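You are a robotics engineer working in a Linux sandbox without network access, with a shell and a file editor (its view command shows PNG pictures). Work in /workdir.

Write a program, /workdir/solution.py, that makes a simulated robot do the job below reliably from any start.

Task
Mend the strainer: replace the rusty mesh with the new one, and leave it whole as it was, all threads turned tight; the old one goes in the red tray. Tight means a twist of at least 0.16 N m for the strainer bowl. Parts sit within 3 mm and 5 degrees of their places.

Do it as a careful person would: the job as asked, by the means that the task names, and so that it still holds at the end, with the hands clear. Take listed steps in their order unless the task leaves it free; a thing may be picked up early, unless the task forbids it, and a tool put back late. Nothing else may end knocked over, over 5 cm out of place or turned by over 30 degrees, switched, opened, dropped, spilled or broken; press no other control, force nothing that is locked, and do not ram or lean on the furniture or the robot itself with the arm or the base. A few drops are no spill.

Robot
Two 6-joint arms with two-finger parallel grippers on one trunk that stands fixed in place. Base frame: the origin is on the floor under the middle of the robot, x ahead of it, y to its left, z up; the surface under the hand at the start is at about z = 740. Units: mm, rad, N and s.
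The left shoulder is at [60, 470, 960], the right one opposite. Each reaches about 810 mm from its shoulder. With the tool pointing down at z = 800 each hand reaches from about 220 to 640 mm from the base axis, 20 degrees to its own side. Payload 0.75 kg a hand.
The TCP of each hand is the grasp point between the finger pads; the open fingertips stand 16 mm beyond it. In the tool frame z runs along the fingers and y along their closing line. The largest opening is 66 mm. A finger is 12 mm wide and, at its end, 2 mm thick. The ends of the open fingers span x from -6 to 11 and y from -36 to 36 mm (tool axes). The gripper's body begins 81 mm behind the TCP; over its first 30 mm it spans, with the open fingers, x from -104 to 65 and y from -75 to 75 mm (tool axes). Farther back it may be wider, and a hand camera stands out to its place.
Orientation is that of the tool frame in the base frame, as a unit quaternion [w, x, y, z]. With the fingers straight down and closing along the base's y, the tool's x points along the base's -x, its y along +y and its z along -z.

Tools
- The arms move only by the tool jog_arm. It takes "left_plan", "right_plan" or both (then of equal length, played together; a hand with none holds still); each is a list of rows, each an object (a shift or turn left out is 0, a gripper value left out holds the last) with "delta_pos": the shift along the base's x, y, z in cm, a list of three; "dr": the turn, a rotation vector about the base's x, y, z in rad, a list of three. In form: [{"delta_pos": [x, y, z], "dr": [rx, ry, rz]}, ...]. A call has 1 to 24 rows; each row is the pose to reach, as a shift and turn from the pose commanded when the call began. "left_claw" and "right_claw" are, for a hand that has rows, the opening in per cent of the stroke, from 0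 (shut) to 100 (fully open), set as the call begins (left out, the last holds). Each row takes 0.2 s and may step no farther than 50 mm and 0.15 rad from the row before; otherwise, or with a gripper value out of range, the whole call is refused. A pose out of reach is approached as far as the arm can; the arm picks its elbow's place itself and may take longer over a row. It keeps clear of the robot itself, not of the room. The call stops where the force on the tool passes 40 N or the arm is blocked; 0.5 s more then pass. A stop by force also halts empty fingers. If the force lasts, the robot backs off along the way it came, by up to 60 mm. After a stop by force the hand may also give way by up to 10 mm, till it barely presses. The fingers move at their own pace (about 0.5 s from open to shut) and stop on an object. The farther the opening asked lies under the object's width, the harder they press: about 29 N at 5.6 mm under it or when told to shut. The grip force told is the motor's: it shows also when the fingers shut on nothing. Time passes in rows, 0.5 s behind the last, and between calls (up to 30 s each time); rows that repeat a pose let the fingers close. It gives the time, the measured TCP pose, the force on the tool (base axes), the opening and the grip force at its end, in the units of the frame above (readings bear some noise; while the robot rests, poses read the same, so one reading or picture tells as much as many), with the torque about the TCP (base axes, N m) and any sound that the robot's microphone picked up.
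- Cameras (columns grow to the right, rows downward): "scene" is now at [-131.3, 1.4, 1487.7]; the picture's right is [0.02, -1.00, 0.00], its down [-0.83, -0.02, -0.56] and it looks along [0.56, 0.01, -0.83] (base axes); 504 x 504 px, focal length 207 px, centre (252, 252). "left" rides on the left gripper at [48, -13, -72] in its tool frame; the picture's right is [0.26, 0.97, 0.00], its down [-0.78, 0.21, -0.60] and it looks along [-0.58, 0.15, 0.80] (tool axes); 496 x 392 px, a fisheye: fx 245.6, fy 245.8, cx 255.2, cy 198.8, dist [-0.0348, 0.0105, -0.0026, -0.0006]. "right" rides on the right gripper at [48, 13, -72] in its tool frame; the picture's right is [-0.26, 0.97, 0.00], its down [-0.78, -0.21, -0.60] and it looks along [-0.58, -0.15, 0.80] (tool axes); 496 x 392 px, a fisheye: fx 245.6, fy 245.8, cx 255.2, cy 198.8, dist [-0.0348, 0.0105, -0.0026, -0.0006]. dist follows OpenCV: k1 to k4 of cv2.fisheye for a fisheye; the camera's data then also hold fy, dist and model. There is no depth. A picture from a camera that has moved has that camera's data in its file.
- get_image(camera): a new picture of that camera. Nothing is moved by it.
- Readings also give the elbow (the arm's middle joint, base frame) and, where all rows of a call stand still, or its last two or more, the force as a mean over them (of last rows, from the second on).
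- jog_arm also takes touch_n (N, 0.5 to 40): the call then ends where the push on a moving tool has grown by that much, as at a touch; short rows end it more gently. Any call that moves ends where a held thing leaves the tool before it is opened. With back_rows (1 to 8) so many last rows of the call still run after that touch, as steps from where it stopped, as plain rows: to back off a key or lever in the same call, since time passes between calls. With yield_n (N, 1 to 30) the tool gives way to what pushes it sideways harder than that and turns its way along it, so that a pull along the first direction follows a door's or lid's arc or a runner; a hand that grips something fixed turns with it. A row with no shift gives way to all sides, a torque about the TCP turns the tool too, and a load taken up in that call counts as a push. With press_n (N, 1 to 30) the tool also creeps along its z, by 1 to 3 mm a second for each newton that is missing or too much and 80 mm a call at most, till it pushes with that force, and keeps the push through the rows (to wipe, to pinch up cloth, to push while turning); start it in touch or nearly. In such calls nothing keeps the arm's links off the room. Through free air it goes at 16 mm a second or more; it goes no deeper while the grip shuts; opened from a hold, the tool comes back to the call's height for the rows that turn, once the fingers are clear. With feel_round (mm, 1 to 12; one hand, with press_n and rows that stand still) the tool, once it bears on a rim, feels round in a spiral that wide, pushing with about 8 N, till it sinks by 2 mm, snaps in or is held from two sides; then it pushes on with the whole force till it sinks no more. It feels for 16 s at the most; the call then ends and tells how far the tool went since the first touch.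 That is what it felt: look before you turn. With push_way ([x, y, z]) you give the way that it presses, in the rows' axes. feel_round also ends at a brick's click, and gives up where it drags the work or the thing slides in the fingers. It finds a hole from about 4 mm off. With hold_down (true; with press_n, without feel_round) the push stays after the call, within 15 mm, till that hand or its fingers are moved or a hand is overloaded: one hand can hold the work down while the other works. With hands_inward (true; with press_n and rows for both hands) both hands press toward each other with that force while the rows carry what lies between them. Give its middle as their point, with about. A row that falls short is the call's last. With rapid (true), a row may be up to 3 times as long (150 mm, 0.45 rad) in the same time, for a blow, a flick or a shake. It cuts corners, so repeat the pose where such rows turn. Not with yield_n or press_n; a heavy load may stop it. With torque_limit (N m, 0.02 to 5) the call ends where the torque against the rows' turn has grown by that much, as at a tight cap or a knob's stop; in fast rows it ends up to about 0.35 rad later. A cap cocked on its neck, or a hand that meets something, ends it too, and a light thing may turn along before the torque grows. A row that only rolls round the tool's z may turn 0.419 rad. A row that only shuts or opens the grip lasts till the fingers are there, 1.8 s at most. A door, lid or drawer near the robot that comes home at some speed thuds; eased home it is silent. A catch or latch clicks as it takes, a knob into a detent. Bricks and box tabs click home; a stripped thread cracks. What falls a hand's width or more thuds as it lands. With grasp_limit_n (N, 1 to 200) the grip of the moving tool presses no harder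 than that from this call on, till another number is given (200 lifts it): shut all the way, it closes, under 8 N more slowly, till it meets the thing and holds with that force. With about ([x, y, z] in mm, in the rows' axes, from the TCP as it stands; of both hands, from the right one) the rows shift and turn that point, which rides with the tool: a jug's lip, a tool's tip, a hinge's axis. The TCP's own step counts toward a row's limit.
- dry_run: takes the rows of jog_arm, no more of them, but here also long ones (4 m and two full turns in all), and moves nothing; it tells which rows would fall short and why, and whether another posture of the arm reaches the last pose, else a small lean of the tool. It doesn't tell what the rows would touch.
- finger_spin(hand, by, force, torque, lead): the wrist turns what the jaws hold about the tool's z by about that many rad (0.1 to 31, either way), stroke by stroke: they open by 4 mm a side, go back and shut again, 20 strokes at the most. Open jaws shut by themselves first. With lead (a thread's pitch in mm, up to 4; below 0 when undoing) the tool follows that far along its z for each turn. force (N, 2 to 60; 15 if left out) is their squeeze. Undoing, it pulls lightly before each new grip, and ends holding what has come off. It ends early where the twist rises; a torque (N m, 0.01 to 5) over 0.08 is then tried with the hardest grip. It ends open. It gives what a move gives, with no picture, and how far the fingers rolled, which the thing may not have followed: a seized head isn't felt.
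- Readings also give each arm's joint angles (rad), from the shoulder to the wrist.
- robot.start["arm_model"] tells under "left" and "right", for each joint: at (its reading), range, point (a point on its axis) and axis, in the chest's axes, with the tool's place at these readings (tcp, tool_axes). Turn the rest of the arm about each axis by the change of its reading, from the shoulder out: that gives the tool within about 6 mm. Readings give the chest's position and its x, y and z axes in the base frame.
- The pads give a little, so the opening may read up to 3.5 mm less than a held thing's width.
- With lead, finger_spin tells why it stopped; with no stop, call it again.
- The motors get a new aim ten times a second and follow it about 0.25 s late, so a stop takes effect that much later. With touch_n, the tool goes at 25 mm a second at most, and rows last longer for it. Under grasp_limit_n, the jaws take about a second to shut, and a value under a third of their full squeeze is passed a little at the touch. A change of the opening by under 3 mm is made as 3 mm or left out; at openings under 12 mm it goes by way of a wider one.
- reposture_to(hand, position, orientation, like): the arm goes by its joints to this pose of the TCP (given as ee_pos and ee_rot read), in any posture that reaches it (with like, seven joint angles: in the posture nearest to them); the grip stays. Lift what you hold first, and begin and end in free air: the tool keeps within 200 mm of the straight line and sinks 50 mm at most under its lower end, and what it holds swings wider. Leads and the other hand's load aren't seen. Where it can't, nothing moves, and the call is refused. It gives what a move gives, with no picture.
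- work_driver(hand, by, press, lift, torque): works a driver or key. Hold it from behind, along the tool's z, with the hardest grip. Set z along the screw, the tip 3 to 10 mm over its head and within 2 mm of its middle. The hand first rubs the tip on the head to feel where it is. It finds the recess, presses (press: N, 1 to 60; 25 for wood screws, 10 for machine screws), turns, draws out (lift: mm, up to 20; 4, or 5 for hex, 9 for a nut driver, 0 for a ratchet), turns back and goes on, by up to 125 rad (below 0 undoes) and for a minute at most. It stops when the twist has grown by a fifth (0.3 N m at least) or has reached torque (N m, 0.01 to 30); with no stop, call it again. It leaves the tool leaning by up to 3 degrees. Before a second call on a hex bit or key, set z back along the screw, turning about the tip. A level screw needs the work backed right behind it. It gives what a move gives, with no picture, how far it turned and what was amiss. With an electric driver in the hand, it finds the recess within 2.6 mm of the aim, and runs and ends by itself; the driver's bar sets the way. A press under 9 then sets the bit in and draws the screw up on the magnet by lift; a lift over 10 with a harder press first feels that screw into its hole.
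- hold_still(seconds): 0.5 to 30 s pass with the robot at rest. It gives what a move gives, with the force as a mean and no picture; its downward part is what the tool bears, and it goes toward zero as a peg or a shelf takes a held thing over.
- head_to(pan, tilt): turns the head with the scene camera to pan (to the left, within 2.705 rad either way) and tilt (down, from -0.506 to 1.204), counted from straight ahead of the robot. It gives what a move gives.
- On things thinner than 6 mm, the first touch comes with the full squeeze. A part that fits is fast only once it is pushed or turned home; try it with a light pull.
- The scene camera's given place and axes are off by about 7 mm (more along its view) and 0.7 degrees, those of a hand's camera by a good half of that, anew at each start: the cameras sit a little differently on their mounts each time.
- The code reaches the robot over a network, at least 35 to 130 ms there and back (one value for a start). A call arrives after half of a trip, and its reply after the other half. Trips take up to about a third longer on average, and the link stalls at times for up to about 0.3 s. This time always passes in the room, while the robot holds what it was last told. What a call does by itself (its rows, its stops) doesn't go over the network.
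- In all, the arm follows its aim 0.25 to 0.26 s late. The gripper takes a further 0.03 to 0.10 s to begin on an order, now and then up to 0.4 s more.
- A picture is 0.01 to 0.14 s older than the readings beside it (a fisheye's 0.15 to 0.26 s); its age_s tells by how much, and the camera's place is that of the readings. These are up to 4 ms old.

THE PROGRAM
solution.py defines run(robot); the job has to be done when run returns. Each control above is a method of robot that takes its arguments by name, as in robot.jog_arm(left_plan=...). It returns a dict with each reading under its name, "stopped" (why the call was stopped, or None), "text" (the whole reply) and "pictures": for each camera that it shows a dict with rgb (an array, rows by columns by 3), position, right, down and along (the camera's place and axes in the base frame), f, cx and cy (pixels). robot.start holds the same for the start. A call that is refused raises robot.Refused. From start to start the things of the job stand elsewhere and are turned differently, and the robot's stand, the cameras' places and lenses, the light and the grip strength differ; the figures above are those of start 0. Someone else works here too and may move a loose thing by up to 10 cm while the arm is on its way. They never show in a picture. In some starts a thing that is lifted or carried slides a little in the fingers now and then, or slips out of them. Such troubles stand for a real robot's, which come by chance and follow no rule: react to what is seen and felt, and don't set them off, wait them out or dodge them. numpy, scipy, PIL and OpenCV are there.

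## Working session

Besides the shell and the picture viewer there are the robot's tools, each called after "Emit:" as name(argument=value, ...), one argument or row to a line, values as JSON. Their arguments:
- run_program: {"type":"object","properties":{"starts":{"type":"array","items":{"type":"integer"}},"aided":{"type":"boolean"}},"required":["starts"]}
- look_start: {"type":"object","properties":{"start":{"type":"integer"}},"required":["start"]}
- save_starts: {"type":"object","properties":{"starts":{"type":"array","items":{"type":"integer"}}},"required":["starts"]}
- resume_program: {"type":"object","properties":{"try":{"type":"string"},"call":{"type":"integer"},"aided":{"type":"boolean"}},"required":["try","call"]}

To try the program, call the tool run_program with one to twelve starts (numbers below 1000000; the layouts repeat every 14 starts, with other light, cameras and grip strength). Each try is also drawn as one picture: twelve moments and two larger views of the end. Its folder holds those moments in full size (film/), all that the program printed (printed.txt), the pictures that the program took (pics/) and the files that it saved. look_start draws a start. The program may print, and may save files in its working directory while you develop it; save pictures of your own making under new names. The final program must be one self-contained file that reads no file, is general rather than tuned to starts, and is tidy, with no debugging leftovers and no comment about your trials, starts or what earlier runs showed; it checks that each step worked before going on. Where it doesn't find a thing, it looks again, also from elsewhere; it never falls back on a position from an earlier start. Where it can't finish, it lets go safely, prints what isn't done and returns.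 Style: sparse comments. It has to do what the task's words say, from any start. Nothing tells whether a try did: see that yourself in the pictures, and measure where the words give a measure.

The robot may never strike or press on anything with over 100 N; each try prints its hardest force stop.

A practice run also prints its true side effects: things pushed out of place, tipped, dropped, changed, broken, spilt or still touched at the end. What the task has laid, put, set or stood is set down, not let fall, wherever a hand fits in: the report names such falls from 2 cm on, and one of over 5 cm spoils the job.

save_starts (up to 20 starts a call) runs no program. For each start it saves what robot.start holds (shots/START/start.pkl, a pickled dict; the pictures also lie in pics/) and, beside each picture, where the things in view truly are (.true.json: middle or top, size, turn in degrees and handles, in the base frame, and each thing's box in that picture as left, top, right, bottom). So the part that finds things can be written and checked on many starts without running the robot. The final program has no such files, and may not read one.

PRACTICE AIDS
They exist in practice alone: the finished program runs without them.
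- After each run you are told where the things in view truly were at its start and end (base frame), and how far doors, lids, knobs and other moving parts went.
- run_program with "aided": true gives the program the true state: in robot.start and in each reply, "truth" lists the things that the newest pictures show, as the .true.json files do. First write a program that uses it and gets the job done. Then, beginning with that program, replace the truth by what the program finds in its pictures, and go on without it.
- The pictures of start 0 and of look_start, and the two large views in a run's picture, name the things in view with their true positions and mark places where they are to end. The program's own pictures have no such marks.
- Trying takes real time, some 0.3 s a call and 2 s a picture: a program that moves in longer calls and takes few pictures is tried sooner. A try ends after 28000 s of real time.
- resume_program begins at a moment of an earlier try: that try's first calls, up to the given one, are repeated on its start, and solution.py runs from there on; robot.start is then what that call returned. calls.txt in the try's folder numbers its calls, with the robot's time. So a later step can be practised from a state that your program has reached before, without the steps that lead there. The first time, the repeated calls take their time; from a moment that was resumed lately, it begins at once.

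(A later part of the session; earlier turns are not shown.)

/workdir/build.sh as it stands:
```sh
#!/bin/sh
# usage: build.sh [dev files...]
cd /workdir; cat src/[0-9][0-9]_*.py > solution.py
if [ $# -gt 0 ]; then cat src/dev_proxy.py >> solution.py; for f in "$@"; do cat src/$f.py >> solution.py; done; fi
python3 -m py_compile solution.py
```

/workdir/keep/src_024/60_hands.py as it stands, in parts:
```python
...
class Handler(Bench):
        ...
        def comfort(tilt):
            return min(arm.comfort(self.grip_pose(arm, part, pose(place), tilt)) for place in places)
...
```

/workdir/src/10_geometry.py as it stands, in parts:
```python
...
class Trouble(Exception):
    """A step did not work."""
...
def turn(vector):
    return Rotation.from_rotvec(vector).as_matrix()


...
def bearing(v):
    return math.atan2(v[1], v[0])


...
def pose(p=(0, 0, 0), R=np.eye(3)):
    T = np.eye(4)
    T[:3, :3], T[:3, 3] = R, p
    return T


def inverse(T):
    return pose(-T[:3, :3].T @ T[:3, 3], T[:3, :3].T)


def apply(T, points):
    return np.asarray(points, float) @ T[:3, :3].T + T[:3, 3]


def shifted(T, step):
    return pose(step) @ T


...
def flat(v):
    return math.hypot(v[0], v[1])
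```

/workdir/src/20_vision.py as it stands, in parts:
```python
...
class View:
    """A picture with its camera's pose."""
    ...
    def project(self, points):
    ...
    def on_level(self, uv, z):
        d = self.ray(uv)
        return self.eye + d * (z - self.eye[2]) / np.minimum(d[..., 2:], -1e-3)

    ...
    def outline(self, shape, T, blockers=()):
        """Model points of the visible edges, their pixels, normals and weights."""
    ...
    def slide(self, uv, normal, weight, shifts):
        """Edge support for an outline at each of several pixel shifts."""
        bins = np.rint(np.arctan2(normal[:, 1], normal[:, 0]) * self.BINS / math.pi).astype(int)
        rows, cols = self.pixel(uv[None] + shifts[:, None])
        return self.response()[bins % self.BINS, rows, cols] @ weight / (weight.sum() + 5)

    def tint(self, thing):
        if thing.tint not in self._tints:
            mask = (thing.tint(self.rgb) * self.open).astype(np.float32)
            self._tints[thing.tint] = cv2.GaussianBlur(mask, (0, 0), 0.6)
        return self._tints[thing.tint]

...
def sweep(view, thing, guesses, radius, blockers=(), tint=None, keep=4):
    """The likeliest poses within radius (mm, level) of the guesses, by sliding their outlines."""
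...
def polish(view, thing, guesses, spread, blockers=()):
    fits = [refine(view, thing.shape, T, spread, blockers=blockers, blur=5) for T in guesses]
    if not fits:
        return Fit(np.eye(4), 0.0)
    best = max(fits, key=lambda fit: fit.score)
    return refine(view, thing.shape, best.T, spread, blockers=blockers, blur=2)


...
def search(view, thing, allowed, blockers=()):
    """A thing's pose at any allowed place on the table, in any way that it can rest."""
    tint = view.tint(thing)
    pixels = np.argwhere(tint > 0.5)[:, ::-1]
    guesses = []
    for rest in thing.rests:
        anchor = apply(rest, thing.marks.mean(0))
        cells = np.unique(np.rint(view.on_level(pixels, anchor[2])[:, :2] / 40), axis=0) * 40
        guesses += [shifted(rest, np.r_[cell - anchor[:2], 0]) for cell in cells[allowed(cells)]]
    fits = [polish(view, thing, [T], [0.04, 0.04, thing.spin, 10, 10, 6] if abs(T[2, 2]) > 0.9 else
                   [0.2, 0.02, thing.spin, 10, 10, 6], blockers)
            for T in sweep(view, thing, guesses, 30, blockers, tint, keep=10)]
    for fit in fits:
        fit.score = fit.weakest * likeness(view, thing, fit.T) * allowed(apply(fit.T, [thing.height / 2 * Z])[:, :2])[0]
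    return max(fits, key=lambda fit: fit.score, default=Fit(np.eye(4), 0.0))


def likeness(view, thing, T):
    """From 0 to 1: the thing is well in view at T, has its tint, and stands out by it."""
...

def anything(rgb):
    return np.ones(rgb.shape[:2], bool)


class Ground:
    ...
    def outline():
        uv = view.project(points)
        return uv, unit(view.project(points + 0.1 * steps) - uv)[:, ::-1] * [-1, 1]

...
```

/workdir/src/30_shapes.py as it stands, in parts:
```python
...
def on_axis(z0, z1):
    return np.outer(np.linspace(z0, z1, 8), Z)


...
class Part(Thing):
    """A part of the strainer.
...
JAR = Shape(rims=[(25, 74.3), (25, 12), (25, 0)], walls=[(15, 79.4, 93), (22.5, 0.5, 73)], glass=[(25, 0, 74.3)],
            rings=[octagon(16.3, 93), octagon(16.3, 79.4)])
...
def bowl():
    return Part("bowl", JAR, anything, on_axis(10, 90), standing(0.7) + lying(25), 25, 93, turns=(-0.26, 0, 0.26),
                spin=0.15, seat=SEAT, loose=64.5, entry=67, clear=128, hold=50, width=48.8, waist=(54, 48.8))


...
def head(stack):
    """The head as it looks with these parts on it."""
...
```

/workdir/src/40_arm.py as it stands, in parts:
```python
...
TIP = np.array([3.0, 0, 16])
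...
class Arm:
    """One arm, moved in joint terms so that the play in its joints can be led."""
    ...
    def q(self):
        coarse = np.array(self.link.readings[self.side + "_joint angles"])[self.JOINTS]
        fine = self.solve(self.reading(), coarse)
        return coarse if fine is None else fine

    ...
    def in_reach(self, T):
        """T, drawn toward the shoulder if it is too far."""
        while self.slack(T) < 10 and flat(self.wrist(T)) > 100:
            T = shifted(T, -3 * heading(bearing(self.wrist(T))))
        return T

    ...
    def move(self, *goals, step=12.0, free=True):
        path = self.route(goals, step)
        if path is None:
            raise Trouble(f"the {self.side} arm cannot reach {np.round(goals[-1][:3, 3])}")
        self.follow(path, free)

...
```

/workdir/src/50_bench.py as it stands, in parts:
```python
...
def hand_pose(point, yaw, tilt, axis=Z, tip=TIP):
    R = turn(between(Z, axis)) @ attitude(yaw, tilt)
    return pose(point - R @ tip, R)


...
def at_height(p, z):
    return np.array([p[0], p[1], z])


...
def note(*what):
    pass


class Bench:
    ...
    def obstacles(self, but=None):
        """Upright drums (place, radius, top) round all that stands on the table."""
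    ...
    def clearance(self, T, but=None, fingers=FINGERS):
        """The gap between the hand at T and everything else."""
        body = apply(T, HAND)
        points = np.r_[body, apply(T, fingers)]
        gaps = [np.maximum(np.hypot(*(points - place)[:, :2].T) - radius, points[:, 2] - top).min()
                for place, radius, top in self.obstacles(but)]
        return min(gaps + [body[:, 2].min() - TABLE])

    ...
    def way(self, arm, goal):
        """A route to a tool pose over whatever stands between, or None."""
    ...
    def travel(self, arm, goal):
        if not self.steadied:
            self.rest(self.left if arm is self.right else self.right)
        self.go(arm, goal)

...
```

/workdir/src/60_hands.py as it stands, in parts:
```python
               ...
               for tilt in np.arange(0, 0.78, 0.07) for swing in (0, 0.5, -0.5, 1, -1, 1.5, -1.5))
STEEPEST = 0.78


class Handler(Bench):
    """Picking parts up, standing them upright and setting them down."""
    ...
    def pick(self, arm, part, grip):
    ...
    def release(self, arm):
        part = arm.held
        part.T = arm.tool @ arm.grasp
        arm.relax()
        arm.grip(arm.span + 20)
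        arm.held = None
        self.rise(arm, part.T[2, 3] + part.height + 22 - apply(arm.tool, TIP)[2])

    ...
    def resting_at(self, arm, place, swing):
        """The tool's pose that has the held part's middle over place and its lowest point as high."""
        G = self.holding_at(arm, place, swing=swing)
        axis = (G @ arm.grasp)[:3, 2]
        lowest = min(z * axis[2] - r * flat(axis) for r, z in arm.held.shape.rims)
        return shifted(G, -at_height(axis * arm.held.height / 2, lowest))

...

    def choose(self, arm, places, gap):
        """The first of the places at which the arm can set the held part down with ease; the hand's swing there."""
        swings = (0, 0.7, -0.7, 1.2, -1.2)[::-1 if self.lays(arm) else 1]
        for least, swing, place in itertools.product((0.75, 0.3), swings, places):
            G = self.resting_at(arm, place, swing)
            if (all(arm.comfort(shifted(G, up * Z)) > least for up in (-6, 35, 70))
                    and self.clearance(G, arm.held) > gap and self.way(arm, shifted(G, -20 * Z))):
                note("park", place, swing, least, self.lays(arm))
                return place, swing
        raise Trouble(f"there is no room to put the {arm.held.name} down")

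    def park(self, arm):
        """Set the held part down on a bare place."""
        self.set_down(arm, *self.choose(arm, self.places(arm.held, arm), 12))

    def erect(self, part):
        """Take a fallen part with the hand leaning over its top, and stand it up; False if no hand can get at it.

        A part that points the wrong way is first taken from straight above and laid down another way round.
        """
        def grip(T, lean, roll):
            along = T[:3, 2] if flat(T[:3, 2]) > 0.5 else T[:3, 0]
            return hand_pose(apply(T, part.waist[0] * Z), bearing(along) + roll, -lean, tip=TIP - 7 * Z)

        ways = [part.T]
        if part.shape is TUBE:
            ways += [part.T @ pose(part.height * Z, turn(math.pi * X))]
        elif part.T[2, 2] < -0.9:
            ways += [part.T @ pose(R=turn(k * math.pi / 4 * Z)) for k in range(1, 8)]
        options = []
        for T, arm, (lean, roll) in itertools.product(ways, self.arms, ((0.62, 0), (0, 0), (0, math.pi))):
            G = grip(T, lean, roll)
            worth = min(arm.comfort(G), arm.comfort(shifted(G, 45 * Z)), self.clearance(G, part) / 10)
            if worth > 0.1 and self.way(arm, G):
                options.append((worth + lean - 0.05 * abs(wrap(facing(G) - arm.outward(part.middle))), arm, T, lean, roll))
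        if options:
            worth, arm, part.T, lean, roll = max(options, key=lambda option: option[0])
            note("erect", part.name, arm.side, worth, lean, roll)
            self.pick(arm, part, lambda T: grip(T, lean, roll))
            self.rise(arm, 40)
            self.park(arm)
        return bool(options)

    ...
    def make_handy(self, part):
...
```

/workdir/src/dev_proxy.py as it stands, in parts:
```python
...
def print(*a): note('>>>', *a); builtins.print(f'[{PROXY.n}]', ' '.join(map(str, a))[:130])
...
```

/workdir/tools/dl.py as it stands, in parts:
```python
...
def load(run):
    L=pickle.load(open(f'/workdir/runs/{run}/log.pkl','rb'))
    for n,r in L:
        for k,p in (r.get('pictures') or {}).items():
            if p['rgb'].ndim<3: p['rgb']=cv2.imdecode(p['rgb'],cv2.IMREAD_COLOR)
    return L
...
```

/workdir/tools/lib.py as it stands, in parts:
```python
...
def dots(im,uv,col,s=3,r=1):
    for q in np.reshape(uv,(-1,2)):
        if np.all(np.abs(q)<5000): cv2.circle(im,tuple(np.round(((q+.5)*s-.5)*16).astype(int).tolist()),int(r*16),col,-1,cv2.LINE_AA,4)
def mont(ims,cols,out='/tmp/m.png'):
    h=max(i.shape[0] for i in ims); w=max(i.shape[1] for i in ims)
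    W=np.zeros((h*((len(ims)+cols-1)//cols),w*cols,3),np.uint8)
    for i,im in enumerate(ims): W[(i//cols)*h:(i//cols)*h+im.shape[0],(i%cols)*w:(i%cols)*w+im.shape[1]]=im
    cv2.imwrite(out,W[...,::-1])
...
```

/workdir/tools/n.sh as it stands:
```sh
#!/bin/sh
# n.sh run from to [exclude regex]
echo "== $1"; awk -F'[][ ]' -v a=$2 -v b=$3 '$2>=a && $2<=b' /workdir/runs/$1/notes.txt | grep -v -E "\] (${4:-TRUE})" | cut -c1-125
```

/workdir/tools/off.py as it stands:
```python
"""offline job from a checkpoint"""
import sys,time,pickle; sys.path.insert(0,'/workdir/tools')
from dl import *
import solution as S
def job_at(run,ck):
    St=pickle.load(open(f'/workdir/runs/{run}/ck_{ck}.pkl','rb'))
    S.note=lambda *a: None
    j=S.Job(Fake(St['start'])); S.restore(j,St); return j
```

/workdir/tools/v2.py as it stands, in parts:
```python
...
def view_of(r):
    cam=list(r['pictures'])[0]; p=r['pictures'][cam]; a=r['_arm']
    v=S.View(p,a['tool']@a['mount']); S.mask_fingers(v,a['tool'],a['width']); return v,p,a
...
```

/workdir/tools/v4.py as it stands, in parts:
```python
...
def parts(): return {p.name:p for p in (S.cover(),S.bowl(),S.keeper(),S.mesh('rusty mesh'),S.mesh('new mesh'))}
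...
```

View /tmp/m.png

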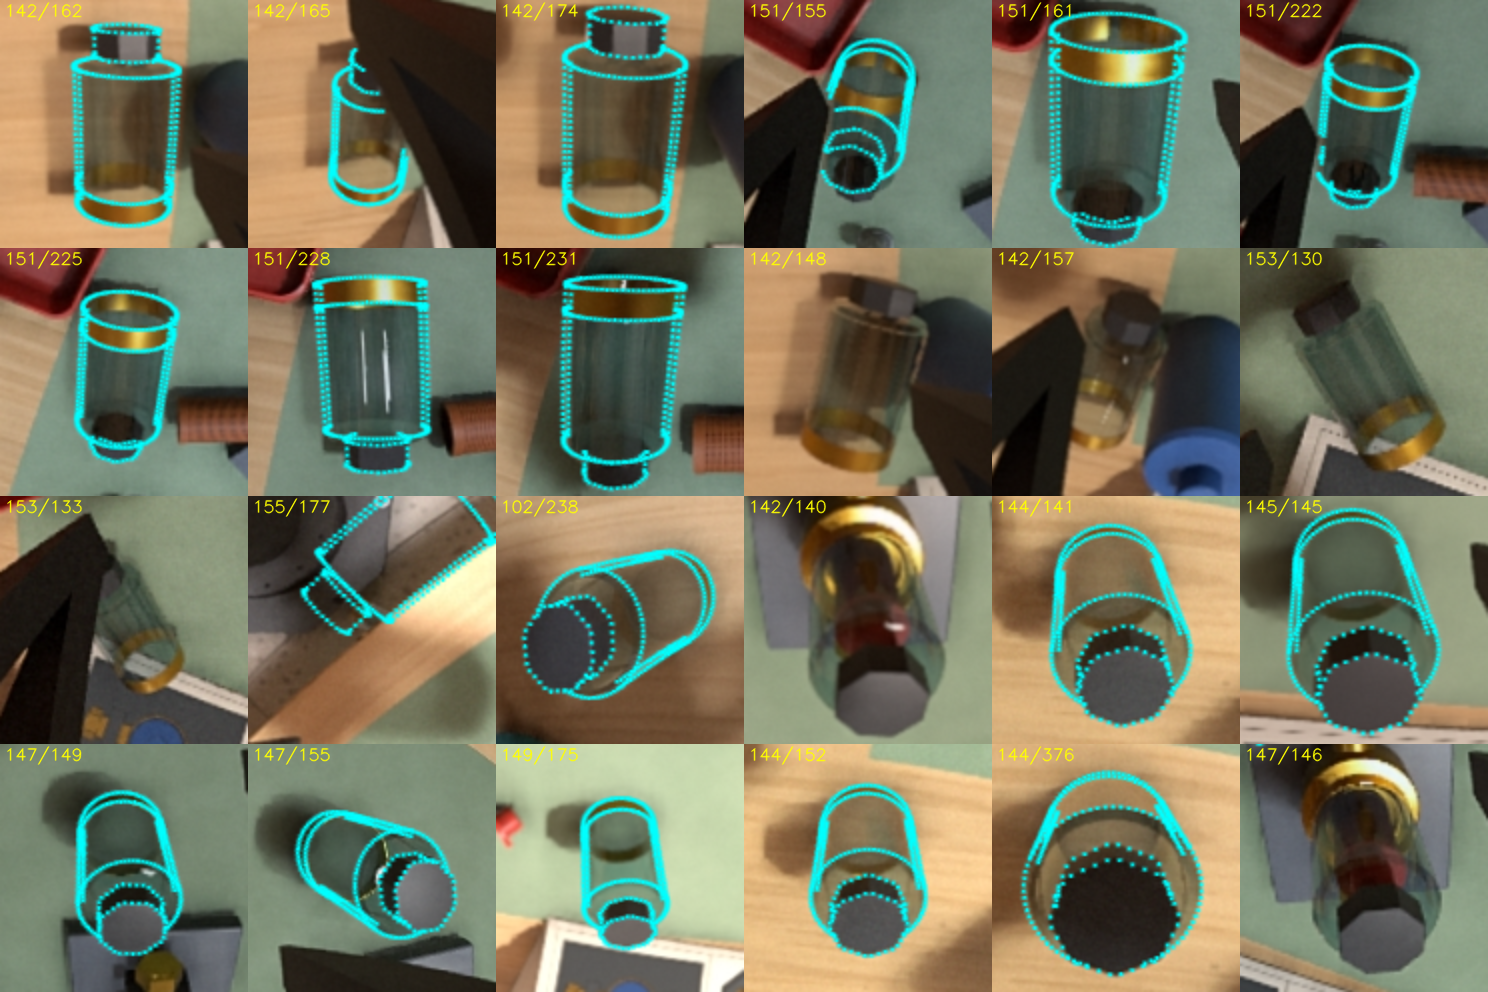

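```bash
cd /workdir && python3 - <<'E'
p='src/20_vision.py'; s=open(p).read()
s=s.replace('''def anything(rgb):''','''def slate(rgb):
    r, g, b = cv2.split(rgb)
    return (g < 0.56 * (r + b) + 3) & (r < 1.5 * b + 8) & (b < 1.5 * r + 8) & (g < 170)


def anything(rgb):''')
open(p,'w').write(s)
p='src/30_shapes.py'; s=open(p).read()
s=s.replace('Part("bowl", JAR, anything, on_axis(10, 90),','Part("bowl", JAR, slate, on_axis(82, 93),')
open(p,'w').write(s)
E
./build.sh none; python3 tools/ts.py bowl 60
```

```text
142/162 t90>89 e3 s0.70 | 142/165 t90>89 e383 s0.52 XX | 142/174 t90>89 e4 s0.66 | 151/155 t90>1 e20 s0.43 XX | 151/158 t90>90 e6 s0.64 | 151/161 t90>90 e67 s0.31 XX | 151/222 t90>90 e5 s0.62 | 151/225 t90>90 e5 s0.59 | 151/228 t90>89 e94 s0.27 XX | 151/231 t90>91 e4 s0.41 XX | 142/148 t90>90 e258 s0.39 XX | 142/157 t90>90 e50 s0.31 XX | 153/130 t90>89 e167 s0.41 XX | 153/133 t90>90 e373 s0.22 XX | 155/177 t114>90 e136 s0.38 XX | 102/235 t0>1 e1 s0.44 XX | 102/238 t0>0 e1 s0.53 | 142/140 t0>90 e70 s0.27 XX | 144/138 t0>0 e1 s0.75 | 144/141 t0>1 e1 s0.76 | 145/142 t0>1 e3 s0.17 XX | 145/145 t0>89 e147 s0.29 XX | 147/149 t0>1 e0 s0.60 | 147/152 t0>0 e0 s0.51 | 147/155 t0>1 e0 s0.60 | 147/163 t0>1 e0 s0.65 | 149/175 t0>0 e2 s0.62 | 144/152 t0>1 e2 s0.75 | 144/155 t0>1 e2 s0.76 | 144/376 t0>0 e3 s0.76 | 147/146 t0>89 e68 s0.35 XX | 147/176 t0>1 e1 s0.59 | 147/179 t0>1 e1 s0.61 | 147/237 t0>1 e1 s0.69 | 147/240 t0>1 e2 s0.76 | 147/263 t0>1 e2 s0.55 | 147/266 t0>1 e2 s0.73 | 147/372 t0>1 e2 s0.69 | 147/375 t0>1 e3 s0.66 | 3.9s bad 15 of 39
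```

```bash
cd /workdir && cp keep/src_034/20_vision.py keep/src_034/30_shapes.py src/ && ./build.sh none && cat > /tmp/t.py <<'E'
import sys; sys.path.insert(0,'/workdir/tools')
from v4 import *
import glob,math
P=parts(); part=P['bowl']
items=[x for f in sorted(glob.glob('/workdir/sets/034*.pkl')+glob.glob('/workdir/sets/033_start151.pkl')) for x in pickle.load(open(f,'rb')) if 'bowl' in x[3] and (x[0][-3:],x[1]) in (('142',148),('142',157),('153',130),('153',133),('151',155),('142',151),('153',136))]
for run,i,r,now,Tt in items:
    a=r['_arm']; c,yaw,tilt=now['bowl']; p=r['pictures'][a['side']]; p['rgb']=cv2.imdecode(p['rgb'],cv2.IMREAD_COLOR)
    v,p,a=view_of(r)
    gs=[S.shifted(T,np.r_[c[:2]-S.apply(T,46*S.Z)[:2],0]) for T in part.rests[4:]]
    c4=S.sweep(v,part,gs,20,keep=4)
    out=[]
    for T in c4:
        _,uv,n,w=v.outline(part.shape,T); sup=v.slide(uv,n,w,np.zeros((1,2)))[0]
        f=S.polish(v,part,[T],[0.2,0.02,part.spin,10,10,6]); out.append('sup %.2f sc %.2f wk %.2f lk %.2f e%.0f'%(sup,f.score,f.weakest,S.likeness(v,part,f.T),np.hypot(*(S.apply(f.T,46*S.Z)-c)[:2])))
    allowed=lambda q:(np.hypot(*(q-a['tool'][:2,3]).T)<330)&(q[:,0]>200)
    guesses=[]
    for rest in part.rests:
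        anchor=S.apply(rest,part.marks.mean(0)); px=np.argwhere(v.tint(part)>.5)[:,::-1]
        cells=np.unique(np.rint(v.on_level(px,anchor[2])[:,:2]/40),axis=0)*40
        guesses+=[S.shifted(rest,np.r_[cell-anchor[:2],0]) for cell in cells[allowed(cells)]]
    top=S.sweep(v,part,guesses,30,[(S.head([P[n] for n in a['stack']]).shape,a['H'])],v.tint(part),keep=400)
    rk=[k for k,T in enumerate(top) if np.hypot(*(S.apply(T,46*S.Z)-c)[:2])<12]
    def su(T):
        _,uv,n,w=v.outline(part.shape,T); return v.slide(uv,n,w,np.zeros((1,2)))[0]
    print(run,i,len(guesses),'rank',rk[:3],'top sup %.2f %.2f'%(su(top[0]),su(top[10])),'|',' | '.join(out[:2]))
E
python3 /tmp/t.py
```

```text
033_start151 155 1904 rank [16, 17, 23] top sup 0.20 0.17 | sup 0.28 sc 0.78 wk 0.73 lk 1.00 e5 | sup 0.24 sc 0.51 wk 0.47 lk 1.00 e7
034_start142 148 2656 rank [33, 62, 90] top sup 0.31 0.33 | sup 0.23 sc 0.71 wk 0.69 lk 1.00 e2 | sup 0.23 sc 0.71 wk 0.69 lk 1.00 e2
034_start142 151 2660 rank [8, 9, 98] top sup 0.35 0.31 | sup 0.30 sc 0.60 wk 0.58 lk 0.66 e7 | sup 0.23 sc 0.60 wk 0.58 lk 0.67 e9
034_start142 157 2656 rank [84, 115, 116] top sup 0.30 0.20 | sup 0.25 sc 0.67 wk 0.64 lk 0.95 e5 | sup 0.23 sc 0.44 wk 0.39 lk 1.00 e17
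034_start153 130 2740 rank [63, 109, 110] top sup 0.22 0.16 | sup 0.23 sc 0.61 wk 0.56 lk 1.00 e6 | sup 0.22 sc 0.55 wk 0.43 lk 1.00 e8
034_start153 133 2676 rank [35, 48, 54] top sup 0.37 0.36 | sup 0.23 sc 0.53 wk 0.50 lk 0.81 e11 | sup 0.21 sc 0.57 wk 0.56 lk 0.88 e9
034_start153 136 2736 rank [113, 127, 217] top sup 0.32 0.24 | sup 0.18 sc 0.47 wk 0.45 lk 1.00 e18 | sup 0.21 sc 0.56 wk 0.55 lk 0.82 e6
```

```bash
cd /workdir && sed -i 's/blockers, tint, keep=10)\]/blockers, tint, keep=10 + len(guesses) \/\/ 22)]/' src/20_vision.py && ./build.sh none && (python3 tools/ts.py bowl 44 > /tmp/a.txt & python3 tools/ts.py "rusty mesh" 30 > /tmp/b.txt; wait); tr '|' '\n' < /tmp/a.txt | grep -E "XX|bad" | tr '\n' '|'; echo; tr '|' '\n' < /tmp/b.txt | grep -E "XX|bad" | tr '\n' '|'; echo; tools/n.sh 034_start149 470 575 "TRUE|align|down|held|head|rel|press|screw"
```

```text
 155/177 t114>90 e136 s0.45 XX | 142/140 t0>89 e67 s0.45 XX | 14.1s bad 2 of 33|
 145/465 t180>1 e2 s0.72 XX | 145/468 t180>0 e5 s0.77 XX | 151/222 t90>89 e188 s0.48 XX | 151/228 t90>90 e98 s0.64 XX | 147/263 t0>90 e264 s0.56 XX | 4.0s bad 5 of 21|
== 034_start149
[471 627s] cover [ 529.5 -169.8  760.4] [ 42.1 -38.8   2.8] 0.765 0.693
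[471 627s] erect cover right 0.939 0 0
[474 630s] cover [ 527.3 -170.1  764. ] [ 42.2 -38.7   2.2] 0.806 0.724
[476 633s] cover [ 526.2 -170.2  766.5] [ 42.3 -38.7   1.3] 0.68 0.513
[478 635s] gripped 20.2
[480 637s] park [ 570. -220.  740.] -1.2 0.75 True
[492 655s] cover [ 525.8 -181.5  767.2] [ 42.8 -38.   -3.4] 0.759 0.623
[492 655s] erect cover right 0.941 0 0
[495 658s] cover [ 522.1 -181.1  765.4] [ 43.4 -37.4   1.4] 0.805 0.716
[497 661s] cover [ 521.2 -181.3  766.6] [ 43.5 -37.3   1. ] 0.705 0.518
[499 663s] gripped 20.2
[501 665s] park [ 570. -220.  740.] -1.2 0.75 True
[513 682s] cover [ 529.8 -179.8  768.2] [ 42.1 -38.6  -4.1] 0.778 0.661
[513 682s] erect cover right 0.94 0 0
[516 686s] cover [ 526.9 -179.2  764.7] [ 42.5 -38.4   1.7] 0.815 0.726
[518 688s] cover [ 526.9 -179.4  765.1] [ 42.5 -38.3   1.9] 0.785 0.685
[520 690s] cover [ 525.6 -179.4  766. ] [ 42.7 -38.2   1.5] 0.688 0.527
[522 692s] cover [ 525.7 -179.6  765.9] [ 42.8 -38.1   1.4] 0.687 0.521
[524 694s] cover [ 525.6 -179.6  766.3] [ 42.7 -38.1   1.4] 0.688 0.55
[526 695s] cover [ 528.9 -175.8  766.4] [ 42.7 -38.2   1.5] 0.692 0.555
[528 697s] cover [ 528.9 -175.5  766.7] [ 42.6 -38.4   1. ] 0.683 0.495
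[530 700s] gripped 20.2
[532 702s] park [ 570. -220.  740.] -1.2 0.75 True
[543 719s] cover [ 528.  -177.8  763.3] [ 42.2 -38.8   1.3] 0.793 0.732
[543 719s] erect cover right 0.94 0 0
[546 722s] cover [ 526.9 -178.4  764.4] [ 42.2 -38.8   1.8] 0.825 0.756
[548 724s] cover [ 525.3 -178.9  766. ] [ 42.4 -38.5   1.3] 0.674 0.497
[550 726s] cover [ 525.7 -178.7  767.2] [ 42.3 -38.7   0.8] 0.696 0.524
[552 727s] cover [ 525.4 -178.5  767.3] [ 42.3 -38.6   0.6] 0.718 0.555
[554 729s] cover [ 524.9 -178.1  766.3] [ 42.4 -38.5   1.3] 0.693 0.534
[556 731s] gripped 20.2
[558 733s] park [ 570. -220.  740.] -1.2 0.75 True
[569 750s] cover [ 530.3 -178.5  769.9] [ 43.  -37.8   2. ] 0.714 0.702
[569 750s] >>> While pressing on the cover: the cover cannot be brought within the right hand's reach.
[571 754s] erect cover right 0.941 0 0
[574 757s] cover [ 531.2 -177.8  765.8] [ 42.4 -38.5   0.9] 0.797 0.7
```

```bash
cd /workdir && for r in 034_start152 034_start144 034_start149 034_start147; do echo == $r; grep -E "INJECT drop|TRUE \(|erect|park|shift|>>>|search|seated" runs/$r/notes.txt | grep -v "strainer head" | awk -F'[][ ]' '$2<470' | cut -c1-120 | head -24; done
```

```text
== 034_start152
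[27 54s] search new mesh [360. 230. 740.] [279.5 195.9 745.1] [ 0. -0.  1.] 0.728
[30 60s] search new mesh [279.7 195.7 771.3] [278.5 198.8 750.7] [-0.  0.  1.] 0.828
[45 87s] park [ 470. -120.  740.] 0 0.75 False
[51 99s] INJECT drop cover
[51 99s] TRUE (strainer cover (448.0 -151.0 769.0) -32 90)
[51 99s] >>> While taking off the cover: INJECTED DROP.
[54 104s] search cover [ 431.3 -177.5  854. ] [ 433.5 -174.9  767.2] [0.5 0.8 0. ] 0.878
[57 108s] search cover [ 465.1 -126.2  768. ] [ 431.4 -176.   767.7] [0.5 0.8 0. ] 0.817
[119 205s] park [ 310. -140.  740.] 0 0.75 False
[143 238s] park [ 530. -280.  740.] 0 0.75 False
[149 250s] INJECT drop keeper
[149 250s] TRUE (mesh keeper (430.0 -320.0 748.0) -134.0 0)
[149 250s] >>> While taking off the keeper: INJECTED DROP.
[154 258s] search keeper [ 500.4 -280.3  792.2] [ 441.  -295.2  739.1] [ 0. -0.  1.] 0.796
[157 262s] search keeper [ 441.1 -295.3  747.6] [ 441.8 -296.4  740.5] [0. 0. 1.] 0.775
[172 284s] park [ 330.8 -327.9  744. ] 0 0.75 False
[342 502s] erect cover right 0.985 0 0
[359 520s] park [ 470. -160.  740.] -1.2 0.75 True
[368 537s] erect cover right 0.94 0 0
[383 554s] park [ 470. -160.  740.] -1.2 0.75 True
[393 570s] erect cover right 0.94 0 0
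[402 581s] park [ 470. -160.  740.] -1.2 0.75 True
[412 596s] erect cover right 1.33 0.62 0
[417 604s] >>> While pressing on the cover: the cover is not where it was.
== 034_start144
[27 55s] search new mesh [360. 230. 740.] [258.3 213.5 751.4] [ 0. -0.  1.] 0.833
[30 61s] search new mesh [258.5 213.5 777.6] [257.3 214.  751.7] [-0. -0.  1.] 0.835
[30 61s] shift new mesh 1 left
[39 81s] park [290.  60. 740.] 0 0.75 False
[64 121s] park [ 450. -280.  740.] 0 0.75 False
[141 238s] park [ 610. -300.  740.] 0 0.75 False
[147 252s] INJECT drop bowl
[147 252s] TRUE (strainer bowl (586.0 -285.0 786.0) 52 0)
[147 252s] >>> While taking off the bowl: INJECTED DROP.
[152 260s] search bowl [ 598.1 -257.6  841.7] [ 584.4 -275.9  739.4] [ 0. -0.  1.] 0.747
[155 270s] search bowl [ 584.9 -276.   785.9] [ 584.  -276.1  739.4] [0. 0. 1.] 0.756
[169 294s] park [ 510. -400.  740.] 0 0.75 False
[175 309s] INJECT drop keeper
[175 309s] TRUE (mesh keeper (465.0 -418.0 751.0) -52 118)
[175 309s] >>> While taking off the keeper: INJECTED DROP.
[180 317s] search keeper [ 480.8 -404.7  797.6] [ 472.  -407.4  753.1] [-0.9 -0.2 -0.4] 0.716
[183 320s] search keeper [ 464.5 -408.9  749.3] [ 470.9 -407.5  755.2] [-0.9 -0.2 -0.4] 0.643
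[201 344s] park [ 264.9 -322.2  744. ] 0.7 0.75 False
[239 396s] erect keeper right 0.998 0 3.14
[248 409s] park [290.  60. 740.] -1.2 0.75 True
[258 428s] >>> While pressing on the keeper: the keeper is not where it was.
[264 442s] search keeper [292.7  61.7 753. ] [307.7  69.6 753.3] [-0.9 -0.  -0.4] 0.699
[267 445s] search keeper [300.   69.3 749.6] [307.1  70.5 753.5] [-0.9 -0.  -0.5] 0.683
[267 445s] erect keeper left 0.946 0 3.14
== 034_start149
[27 52s] search new mesh [360. 230. 740.] [430.3 218.3 747.4] [-0.  0.  1.] 0.704
[30 58s] search new mesh [430.1 218.3 773.6] [426.6 220.8 750. ] [ 0. -0.  1.] 0.815
[30 58s] shift new mesh 1 left
[47 84s] park [350.  40. 740.] 0 0.75 False
[78 132s] park [ 390. -220.  740.] 0 0.75 False
[84 144s] INJECT drop cover
[84 144s] TRUE (strainer cover (485.0 -225.0 769.0) -54 90)
[84 144s] >>> While taking off the cover: INJECTED DROP.
[87 149s] search cover [ 465.2 -245.3  876.7] [ 457.9 -255.3  766.9] [0.8 0.6 0. ] 0.881
[90 153s] search cover [ 504.5 -220.8  767.5] [ 456.9 -255.8  767.1] [0.8 0.6 0. ] 0.796
[145 240s] park [ 350. -160.  740.] 0 0.75 False
[170 271s] park [ 630. -340.  740.] 0 0.75 False
[176 284s] INJECT drop keeper
[176 284s] TRUE (mesh keeper (614.0 -356.0 748.0) -161.0 0)
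[176 284s] >>> While taking off the keeper: INJECTED DROP.
[181 292s] search keeper [ 655.8 -375.2  806.5] [ 633.2 -352.2  737.7] [0. 0. 1.] 0.757
[184 296s] search keeper [ 633.2 -352.1  746.2] [ 632.9 -352.2  738.3] [0. 0. 1.] 0.78
[205 322s] park [ 471.3 -394.2  744. ] 0 0.75 False
[448 593s] erect cover right 0.994 0 0
[461 609s] park [ 570. -220.  740.] -1.2 0.75 True
== 034_start147
[27 54s] search new mesh [360. 230. 740.] [422.9 269.6 745.8] [ 0. -0.  1.] 0.699
[30 60s] search new mesh [423.1 269.2 772. ] [419.7 270.2 748.6] [ 0. -0.  1.] 0.816
[30 60s] shift new mesh 1 left
[41 82s] park [350.  20. 740.] 0 0.75 False
[74 131s] park [ 570. -220.  740.] 0 0.75 False
[141 235s] >>> While taking off the bowl: the right arm was stopped: stopped in row 8 (right hand): the held thing left 
[146 242s] seated [-1.6 -1.1  2.6] 0.797 0.761
[165 264s] park [ 350. -180.  740.] 0 0.75 False
[171 274s] INJECT drop bowl
[171 274s] TRUE (strainer bowl (374.0 -165.0 786.0) 57 0)
[171 274s] >>> While taking off the bowl: INJECTED DROP.
[176 282s] search bowl [ 372.2 -161.6  833.9] [ 378.  -162.8  741.6] [0. 0. 1.] 0.765
[179 293s] search bowl [ 378.4 -162.5  788.1] [ 377.9 -163.6  741.4] [0. 0. 1.] 0.77
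[195 319s] park [ 570. -360.  740.] 0 0.75 False
[224 360s] park [ 379.5 -353.8  744. ] 0.7 0.75 False
[226 364s] park [270. -60. 740.] 0 0.75 False
[232 376s] INJECT drop rusty mesh
[232 376s] TRUE (rusty mesh (266.0 -74 755.0) -180.0 90)
[232 376s] >>> While putting the rusty mesh in the tray: INJECTED DROP.
[237 384s] search rusty mesh [274.   -4.8 833.1] [270.9 -46.7 754.1] [ 0. -1.  0.] 0.79
[240 390s] search rusty mesh [271.2 -72.8 754.4] [270.6 -47.2 755.5] [ 0. -1. -0.] 0.752
[240 390s] erect rusty mesh right 1.29 0.62 0
[257 410s] park [ 510. -480.  740.] 0.7 0.75 False
[258 412s] >>> While putting the rusty mesh in the tray: the right arm was stopped: stopped in row 5 (right hand): the h
```

```bash
cd /workdir && tools/n.sh 034_start152 412 450 "TRUE|align|rel|head"; tools/n.sh 034_start144 267 325 "TRUE|align|rel|head"
```

```text
== 034_start152
[412 596s] cover [ 416.9 -133.7  769. ] [ 48.1 -30.8  -4.5] 0.752 0.703
[412 596s] erect cover right 1.33 0.62 0
[415 600s] cover [ 415.6 -132.8  771.8] [ 48.3 -30.4  -4.6] 0.714 0.695
[417 604s] cover [ 414.2 -135.5  772.5] [ 47.6 -31.7  -3.6] 0.475 0.391
[417 604s] >>> While pressing on the cover: the cover is not where it was.
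[422 615s] search cover [ 464.5 -163.6  767.2] [ 413.1 -136.6  769. ] [ 0.9 -0.5 -0. ] 0.752
[425 619s] search cover [ 462.7 -166.7  768.9] [ 413.1 -136.4  768.6] [ 0.9 -0.5  0. ] 0.673
[425 619s] erect cover right 1.41 0.62 0
[428 626s] cover [ 412.2 -135.5  767.7] [ 48.7 -30.3   0.3] 0.739 0.647
[430 629s] cover [ 411.4 -137.4  766.7] [ 48.7 -30.1   1.7] 0.597 0.513
[432 631s] cover [ 410.6 -137.1  766.6] [ 48.7 -30.1   1.7] 0.572 0.493
[434 633s] cover [ 410.  -136.6  767.8] [ 48.7 -30.2   0.6] 0.607 0.496
[436 636s] gripped 20.2
[437 636s] held [93.8 -0.4 75.5] [-46.4   0.2 -33.7] 0.634
[438 638s] park [ 470. -120.  740.] 0.7 0.75 False
[441 646s] held [93.  -0.3 75.8] [-45.9   0.2 -34.2] 0.635
[442 648s] down 18 2.18
[443 650s] down 9 2.54
[444 652s] down 0 3.04
[445 654s] down -3 4.19
[449 658s] cover [ 470.4 -125.5  741.1] [-0.8 -1.8 57.3] 0.67 0.626
[449 658s] grip cover 1 0.28 0
== 034_start144
[267 445s] search keeper [300.   69.3 749.6] [307.1  70.5 753.5] [-0.9 -0.  -0.5] 0.683
[267 445s] erect keeper left 0.946 0 3.14
[270 451s] keeper [306.4  73.3 754.2] [-50.3  -1.7 -27.4] 0.802 0.651
[272 454s] keeper [305.5  73.5 758.2] [-49.   -1.2 -29.6] 0.769 0.631
[274 455s] keeper [304.7  73.5 759. ] [-48.9  -1.  -29.9] 0.782 0.601
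[276 457s] keeper [304.7  73.1 759.4] [-48.9  -1.  -29.9] 0.774 0.587
[278 458s] keeper [304.8  73.3 759. ] [-49.2  -1.2 -29.3] 0.821 0.642
[280 460s] keeper [305.1  73.8 757.5] [-50.2  -1.1 -27.7] 0.849 0.634
[282 462s] gripped 28.8
[283 462s] held [ 2.5  0.6 14.8] [49.4 -2.4 28.9] 0.861
[284 465s] park [310.  60. 740.] -1.2 0.75 True
[287 474s] held [ 2.7  1.1 13.8] [49.3 -1.9 29.2] 0.745
[288 476s] down 18 -0.682
[289 477s] down 9 1.79
[290 479s] down 0 0.475
[291 481s] down -3 2.58
[295 485s] keeper [308.2  48.6 756.2] [ 26.4  37.9 -34. ] 0.383 0.347
[295 485s] >>> While pressing on the keeper: the keeper is not where it was.
[300 495s] search keeper [311.   58.9 751.2] [313.6  44.  752.9] [ 0.3  0.8 -0.4] 0.685
[303 498s] search keeper [316.4  51.2 749.2] [312.2  45.5 754.3] [ 0.3  0.8 -0.4] 0.689
[303 498s] erect keeper left 1.51 0.62 0
[307 507s] keeper [311.9  51.5 753.9] [ 18.   47.4 -26.7] 0.829 0.773
[309 509s] keeper [311.6  51.4 753.6] [ 17.8  47.5 -26.7] 0.841 0.809
[311 511s] keeper [310.9  51.7 754.4] [ 17.6  47.6 -26.6] 0.81 0.765
[313 513s] keeper [311.1  51.8 754.4] [ 17.9  47.5 -26.6] 0.795 0.77
[315 515s] keeper [311.   51.7 754.4] [ 17.8  47.5 -26.7] 0.802 0.775
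[317 517s] gripped 28.8
[318 517s] held [6.2 0.3 8.7] [-56.8   0.6  -7.5] 0.755
[319 519s] park [350.  60. 740.] 0.7 0.75 False
[322 527s] held [6.1 0.4 8.9] [-56.8   0.8  -7.4] 0.788
[323 530s] down 18 -0.0676
[324 531s] down 9 1.17
[325 533s] down 0 0.797
```

```bash
cd /workdir && python3 - <<'E'
p='src/60_hands.py'; s=open(p).read()
a=s.index('    def choose(self'); b=s.index('    def park(self')
s=s[:a]+'''    def fallen_grip(self, part, T, lean, roll=0.0):
        """The tool's pose for taking a fallen part at T, the hand leaning over its top."""
        along = T[:3, 2] if flat(T[:3, 2]) > 0.5 else T[:3, 0]
        return hand_pose(apply(T, part.waist[0] * Z), bearing(along) + roll, -lean, tip=TIP - 7 * Z)

    def ease(self, arm, part, G):
        return min(arm.comfort(G), arm.comfort(shifted(G, 45 * Z)), self.clearance(G, part) / 10)

    def choose(self, arm, places, gap):
        """The first of the places at which the arm can set the held part down with ease; the hand's swing there.

        A part that has to be laid down is to point so that it can be stood up next.
        """
        part, lays = arm.held, self.lays(arm)
        swings = (0.9, -0.9, 2.2, -2.2, 1.6, -1.6) if lays else (0, 0.7, -0.7, 1.2, -1.2)
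        for least, swing, place in itertools.product((0.75, 0.3), swings, places):
            G = self.resting_at(arm, place, swing)
            if lays and self.ease(arm, part, self.fallen_grip(part, G @ arm.grasp, LEAN)) < least - 0.2:
                continue
            if (all(arm.comfort(shifted(G, up * Z)) > least for up in (-6, 35, 70))
                    and self.clearance(G, part) > gap and self.way(arm, shifted(G, -20 * Z))):
                note("park", place, swing, least, lays)
                return place, swing
        raise Trouble(f"there is no room to put the {part.name} down")

'''+s[b:]
a=s.index('        def grip(T, lean, roll):'); b=s.index('        ways = [part.T]')
s=s[:a]+s[b:]
s=s.replace('''((0.62, 0), (0, 0), (0, math.pi))):
            G = grip(T, lean, roll)
            worth = min(arm.comfort(G), arm.comfort(shifted(G, 45 * Z)), self.clearance(G, part) / 10)
''','''((LEAN, 0), (0, 0), (0, math.pi))):
            G = self.fallen_grip(part, T, lean, roll)
            worth = self.ease(arm, part, G)
''')
s=s.replace("self.pick(arm, part, lambda T: grip(T, lean, roll))","self.pick(arm, part, lambda T: self.fallen_grip(part, T, lean, roll))")
s=s.replace("STEEPEST = 0.78\n","STEEPEST, LEAN = 0.78, 0.62\n")
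open(p,'w').write(s)
E
./build.sh none; ls runs/034_start149/ck_* runs/034_start152/ck_* | tr '\n' ' '; cat tools/dl.py
```

```text
runs/034_start149/ck_0.pkl runs/034_start149/ck_13.pkl runs/034_start149/ck_154.pkl runs/034_start149/ck_184.pkl runs/034_start149/ck_216.pkl runs/034_start149/ck_23.pkl runs/034_start149/ck_253.pkl runs/034_start149/ck_283.pkl runs/034_start149/ck_4.pkl runs/034_start149/ck_448.pkl runs/034_start149/ck_58.pkl runs/034_start149/ck_90.pkl runs/034_start152/ck_0.pkl runs/034_start152/ck_129.pkl runs/034_start152/ck_13.pkl runs/034_start152/ck_157.pkl runs/034_start152/ck_183.pkl runs/034_start152/ck_211.pkl runs/034_start152/ck_23.pkl runs/034_start152/ck_243.pkl runs/034_start152/ck_30.pkl runs/034_start152/ck_342.pkl runs/034_start152/ck_4.pkl runs/034_start152/ck_482.pkl runs/034_start152/ck_491.pkl runs/034_start152/ck_57.pkl import pickle, sys, cv2, numpy as np
sys.path.insert(0,'/workdir'); 
np.set_printoptions(precision=2, suppress=True, linewidth=200)
def load(run):
    L=pickle.load(open(f'/workdir/runs/{run}/log.pkl','rb'))
    for n,r in L:
        for k,p in (r.get('pictures') or {}).items():
            if p['rgb'].ndim<3: p['rgb']=cv2.imdecode(p['rgb'],cv2.IMREAD_COLOR)
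    return L
class Fake:
    def __init__(s,start): s.start=start
```

```bash
cd /workdir && cat > tools/plan.py <<'E'
"""offline test of make_handy planning for fallen parts (no vision, ideal moves)"""
import sys; sys.path.insert(0,'/workdir/tools')
from off import *
import math
real_q=S.Arm.q.fget
S.Arm.q=property(lambda a: a._q if hasattr(a,'_q') else real_q(a))
S.Arm.follow=lambda a,path,free=True: setattr(a,'_q',path[-1])
S.Arm.grip=lambda a,w: None; S.Arm.relax=lambda a: None
LOG=[]
def pick(j,arm,part,grip):
    j.travel(arm,arm.in_reach(S.shifted(grip(part.T),60*S.Z))); arm.move(grip(part.T)); arm.held,arm.grasp,arm.span=part,S.inverse(arm.tool)@part.T,part.span; LOG.append(arm.side[0]+'%.0f'%np.degrees(np.arccos(-arm.grasp[2,2])))
def set_down(j,arm,place,swing):
    part=arm.held; j.travel(arm,j.resting_at(arm,place+35*S.Z,swing)); arm.move(j.resting_at(arm,place,swing)); laid=j.lays(arm); j.release(arm)
    if not laid: part.T=S.pose(place)
    else:
        rest=part.rests[-1]; m=part.middle; T=S.pose(R=S.turn((S.bearing(part.T[:3,2])-S.bearing(rest[:3,2]))*S.Z))@rest; part.T=S.shifted(T,S.at_height(m-S.apply(T,part.height/2*S.Z),0))
S.Handler.pick=pick; S.Handler.set_down=set_down
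rng=np.random.default_rng(int(sys.argv[1])); bad=n=0
for run,ck in [('034_start149',448),('034_start152',342),('034_start152',183),('034_start144',None),('034_start147',None)]:
    import glob
    ck=ck or sorted(int(f.split('_')[-1][:-4]) for f in glob.glob(f'/workdir/runs/{run}/ck_*'))[8]
    out=[]
    for t in range(int(sys.argv[2])):
        j=job_at(run,ck); part=rng.choice([p for p in j.parts if p not in j.stack and p is not j.old])
        while True:
            pts=j.ground.points[j.ground.room>40]; p=pts[rng.integers(len(pts))]
            if S.flat(p-j.H[:3,3])<300 and all(S.flat(p-c)>r+part.height/2+5 for c,r,_ in j.obstacles(part)): break
        T=S.pose(R=S.turn(rng.uniform(-3,3)*S.Z))@part.rests[-1]; part.T=S.shifted(T,S.at_height(p-S.apply(T,part.height/2*S.Z),0)); LOG.clear(); t0=time.time()
        try: j.make_handy(part); r=''
        except S.Trouble as e: r=' XX '+str(e)[:60]+str(np.round(p[:2])); bad+=1
        n+=1; out.append(part.name[:3]+':'+','.join(LOG)+r)
    print(run,ck,' | '.join(out))
print(bad,n)
E
(timeout 560 python3 tools/plan.py 1 8 > /tmp/a.txt 2>&1 & timeout 560 python3 tools/plan.py 2 8 > /tmp/b.txt 2>&1; wait); cat /tmp/a.txt /tmp/b.txt
```

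```text
034_start149 448 cov: XX neither hand can get at the cover[345.  30.] | cov:r90,r54 | cov:r54 | cov: XX neither hand can get at the cover[625.  30.] | cov:r90,r54 | cov: XX neither hand can get at the cover[ 565. -190.] | cov:r90,r54 | cov:r90,r54
034_start152 342 cov: XX neither hand can get at the cover[500.  70.] | cov:r90,r54 | cov:r90,r54 | cov:r54 | cov:r90,r54 | cov:r90,r54 | cov:r90,r54 | cov:l54,l36 XX there is no room to put the cover down[465. 130.]
034_start152 183 cov:r54 | bow:r90,r54 | new:l90,l54 | cov:r54 | kee:r117,r81 | bow:l90 XX there is no room to put the bowl down[515. 115.] | bow:l90 XX there is no room to put the bowl down[490. 130.] | cov:r90,r54
034_start144 213 new:r54 | kee:l81 | kee:l81 | bow:l90,l54 | bow:r90,r54 | new:r16,r54 | cov:r90,r54 | bow:r54
034_start147 292 kee:l81,l8 | new:r90,r54 | new:l54 | cov:r90,r54 | cov:r90,r54 | cov:r90,r54 | bow:l54 | bow:l90 XX there is no room to put the bowl down[290. 145.]
8 40
034_start149 448 cov:r90,r54 | cov: XX neither hand can get at the cover[ 570. -195.] | cov:r90,r54 | cov:r54 | cov:r90,r54 | cov:r54 | cov:r90,r54 | cov:r90,r54
034_start152 342 cov:r90,r54 | cov:r54 | cov:r54 | cov:r90,r54 | cov:r90,r54 | cov:l54,l36 XX there is no room to put the cover down[495. 135.] | cov:r90,r54 | cov:l90 XX there is no room to put the cover down[500.  95.]
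034_start152 183 cov:l90 XX there is no room to put the cover down[480. 125.] | cov:r54 | new: XX neither hand can get at the new mesh[500.  65.] | bow:l54 | kee:r117,r81 | bow:l54 | new:l54 | new:r90,r54
034_start144 213 bow:l90,l54 | cov:l90,l54 | bow:l90,l54 | kee:r117,r81 | kee:r16,r117,r81 | cov:l54 | new:l54 | cov:r90,r54
034_start147 292 kee:l81,l8 | bow:l90 XX there is no room to put the bowl down[505. 110.] | cov:r90,r54 | bow:r54 | new:r54 | bow:l54 | cov:r90,r54 | cov:l54
6 40
```

```bash
cd /workdir && tools/n.sh 034_start140 5 13; tools/n.sh 034_start140 219 260; tools/n.sh 034_start155 222 240; python3 - <<'E'
import pickle
for run,idx in (('034_start140',(11,12,237,238,256,257)),('034_start155',(236,237))):
    L=pickle.load(open(f'/workdir/runs/{run}/log.pkl','rb'))
    for i in idx:
        r=L[i][1]; print(i,L[i][0],r.get('left_ee_pos') if i<20 else r.get('right_ee_pos'),r.get('right_ft_force'),r.get('right_elbow'),[ (k[:40],str(v)[:150]) for k,v in r.items() if 'reach' in k])
E
```

```text
== 034_start140
[12 22s] >>> While sighting it with the left hand: the left arm fell short.
== 034_start140
[224 491s] search bowl [ 338.4 -234.5  839.1] [ 420.9 -396.4  763.8] [-0.6  0.8  0. ] 0.199
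[227 500s] search bowl [ 360. -230.  740.] [471.3 -43.2 735.5] [-0.  0.  1.] 0.207
[230 509s] search bowl [ 500. -230.  740.] [ 642.6 -361.6  763.3] [-0.  1. -0.] 0.289
[233 521s] search bowl [ 360. -420.  740.] [ 391.6 -326.7  768. ] [ 0.4 -0.9  0. ] 0.335
[236 531s] search bowl [ 500. -420.  740.] [ 451.4 -673.9  761.3] [1.  0.2 0. ] 0.522
[238 544s] !! {'stopped': 'stopped in row 9 (right hand): the force on the tool passed its limit at 49 N (the readings are fr
[238 544s] >>> While taking off the bowl: the right arm was stopped: stopped in row 9 (right hand): the force on the tool pas
[243 553s] search bowl [ 338.4 -234.5  839.1] [ 421.9 -398.9  761.1] [-0.5  0.9 -0. ] 0.209
[246 562s] search bowl [ 360. -230.  740.] [520.9  31.1 763.4] [-0.6 -0.8 -0. ] 0.221
[249 572s] search bowl [ 500. -230.  740.] [ 415.2 -274.7  776.5] [ 0.3 -0.9  0. ] 0.321
[252 583s] search bowl [ 360. -420.  740.] [ 391.8 -326.6  770.5] [ 0.3 -0.9  0. ] 0.356
[255 593s] search bowl [ 500. -420.  740.] [ 451.5 -673.9  761.5] [ 1.   0.2 -0. ] 0.525
[257 606s] !! {'stopped': 'stopped in row 9 (right hand): the force on the tool passed its limit at 40 N (the readings are fr
[257 606s] >>> While taking off the bowl: the right arm was stopped: stopped in row 9 (right hand): the force on the tool pas
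[260 612s] >>> NOT DONE taking off the bowl
== 034_start155
[223 488s] search bowl [ 331.3 -265.1  837.9] [ 441.3 -344.4  763.3] [-1.  -0.2  0. ] 0.362
[226 497s] search bowl [ 360. -230.  740.] [ 459.6 -214.7  760.2] [-0.4  0.9  0. ] 0.248
[229 507s] search bowl [ 360. -420.  740.] [ 567.8 -241.9  738.2] [-0.  0.  1.] 0.268
[232 518s] search bowl [ 500. -230.  740.] [ 484.9 -179.7  762.1] [-0.9 -0.4 -0. ] 0.344
[235 529s] search bowl [ 500. -420.  740.] [ 518.5 -685.5  767.8] [-1. -0. -0.] 0.52
[237 540s] !! {'stopped': 'stopped in row 10 (right hand): the force on the tool passed its limit at 40 N (the readings are f
[237 540s] >>> While taking off the bowl: the right arm was stopped: stopped in row 10 (right hand): the force on the tool pa
11 get_image None None None []
12 jog_arm [420.9, 9.2, 986.0] [10.4, 3.5, 3.0] [85.2, -462.1, 1265.0] [('left hand out of reach, approached as fa', 'row 1 (row 1: the arm is stretched; short by 13.0 mm and 0.017 rad)')]
237 jog_arm [418.5, -429.7, 919.4] [-9.2, -0.8, -1.6] [157.0, -459.1, 1250.0] []
238 jog_arm [459.1, -595.0, 879.8] [6.8, -1.5, 5.7] [217.0, -519.9, 1218.1] []
256 jog_arm [419.6, -431.0, 919.8] [-9.1, -1.3, -1.7] [158.1, -459.3, 1248.9] []
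257 jog_arm [452.6, -592.8, 876.7] [7.7, -1.9, 1.8] [209.1, -515.9, 1222.9] []
236 jog_arm [418.1, -440.8, 923.0] [10.6, 0.4, -1.1] [156.8, -464.0, 1250.2] []
237 jog_arm [439.0, -639.0, 873.5] [2.6, -0.4, 1.3] [208.2, -539.0, 1218.8] []
```

```bash
cd /workdir && cat > /tmp/t.py <<'E'
import sys; sys.path.insert(0,'/workdir/tools')
from off import *
from lib import mont,label,dots
ims=[]
for run,ck in (('034_start140',4),('034_start152',4),('034_start153',4)):
    L=load(run); j=job_at(run,ck)
    p=[r['pictures']['scene'] for n,r in L[1:5] if n=='get_image'][0]; v=S.View(p)
    im=cv2.resize(p['rgb'],None,fx=2,fy=2,interpolation=cv2.INTER_CUBIC)
    g=j.ground; b=(g.room>0)&(g.room<8); dots(im,v.project(g.points[b]),(0,255,255),2,.6)
    for y in (-600,-500): dots(im,v.project(np.array([[x,y,740.] for x in range(200,700,20)])),(255,0,0),2,1)
    ims.append(im[200:760,60:1000]); print(g.points[g.room>0][:,1].min(),g.points[g.room>0][:,1].max()); del L
mont(ims,2)
E
python3 /tmp/t.py
```

```text
-625.0 290.0
-585.0 300.0
-700.0 495.0
```

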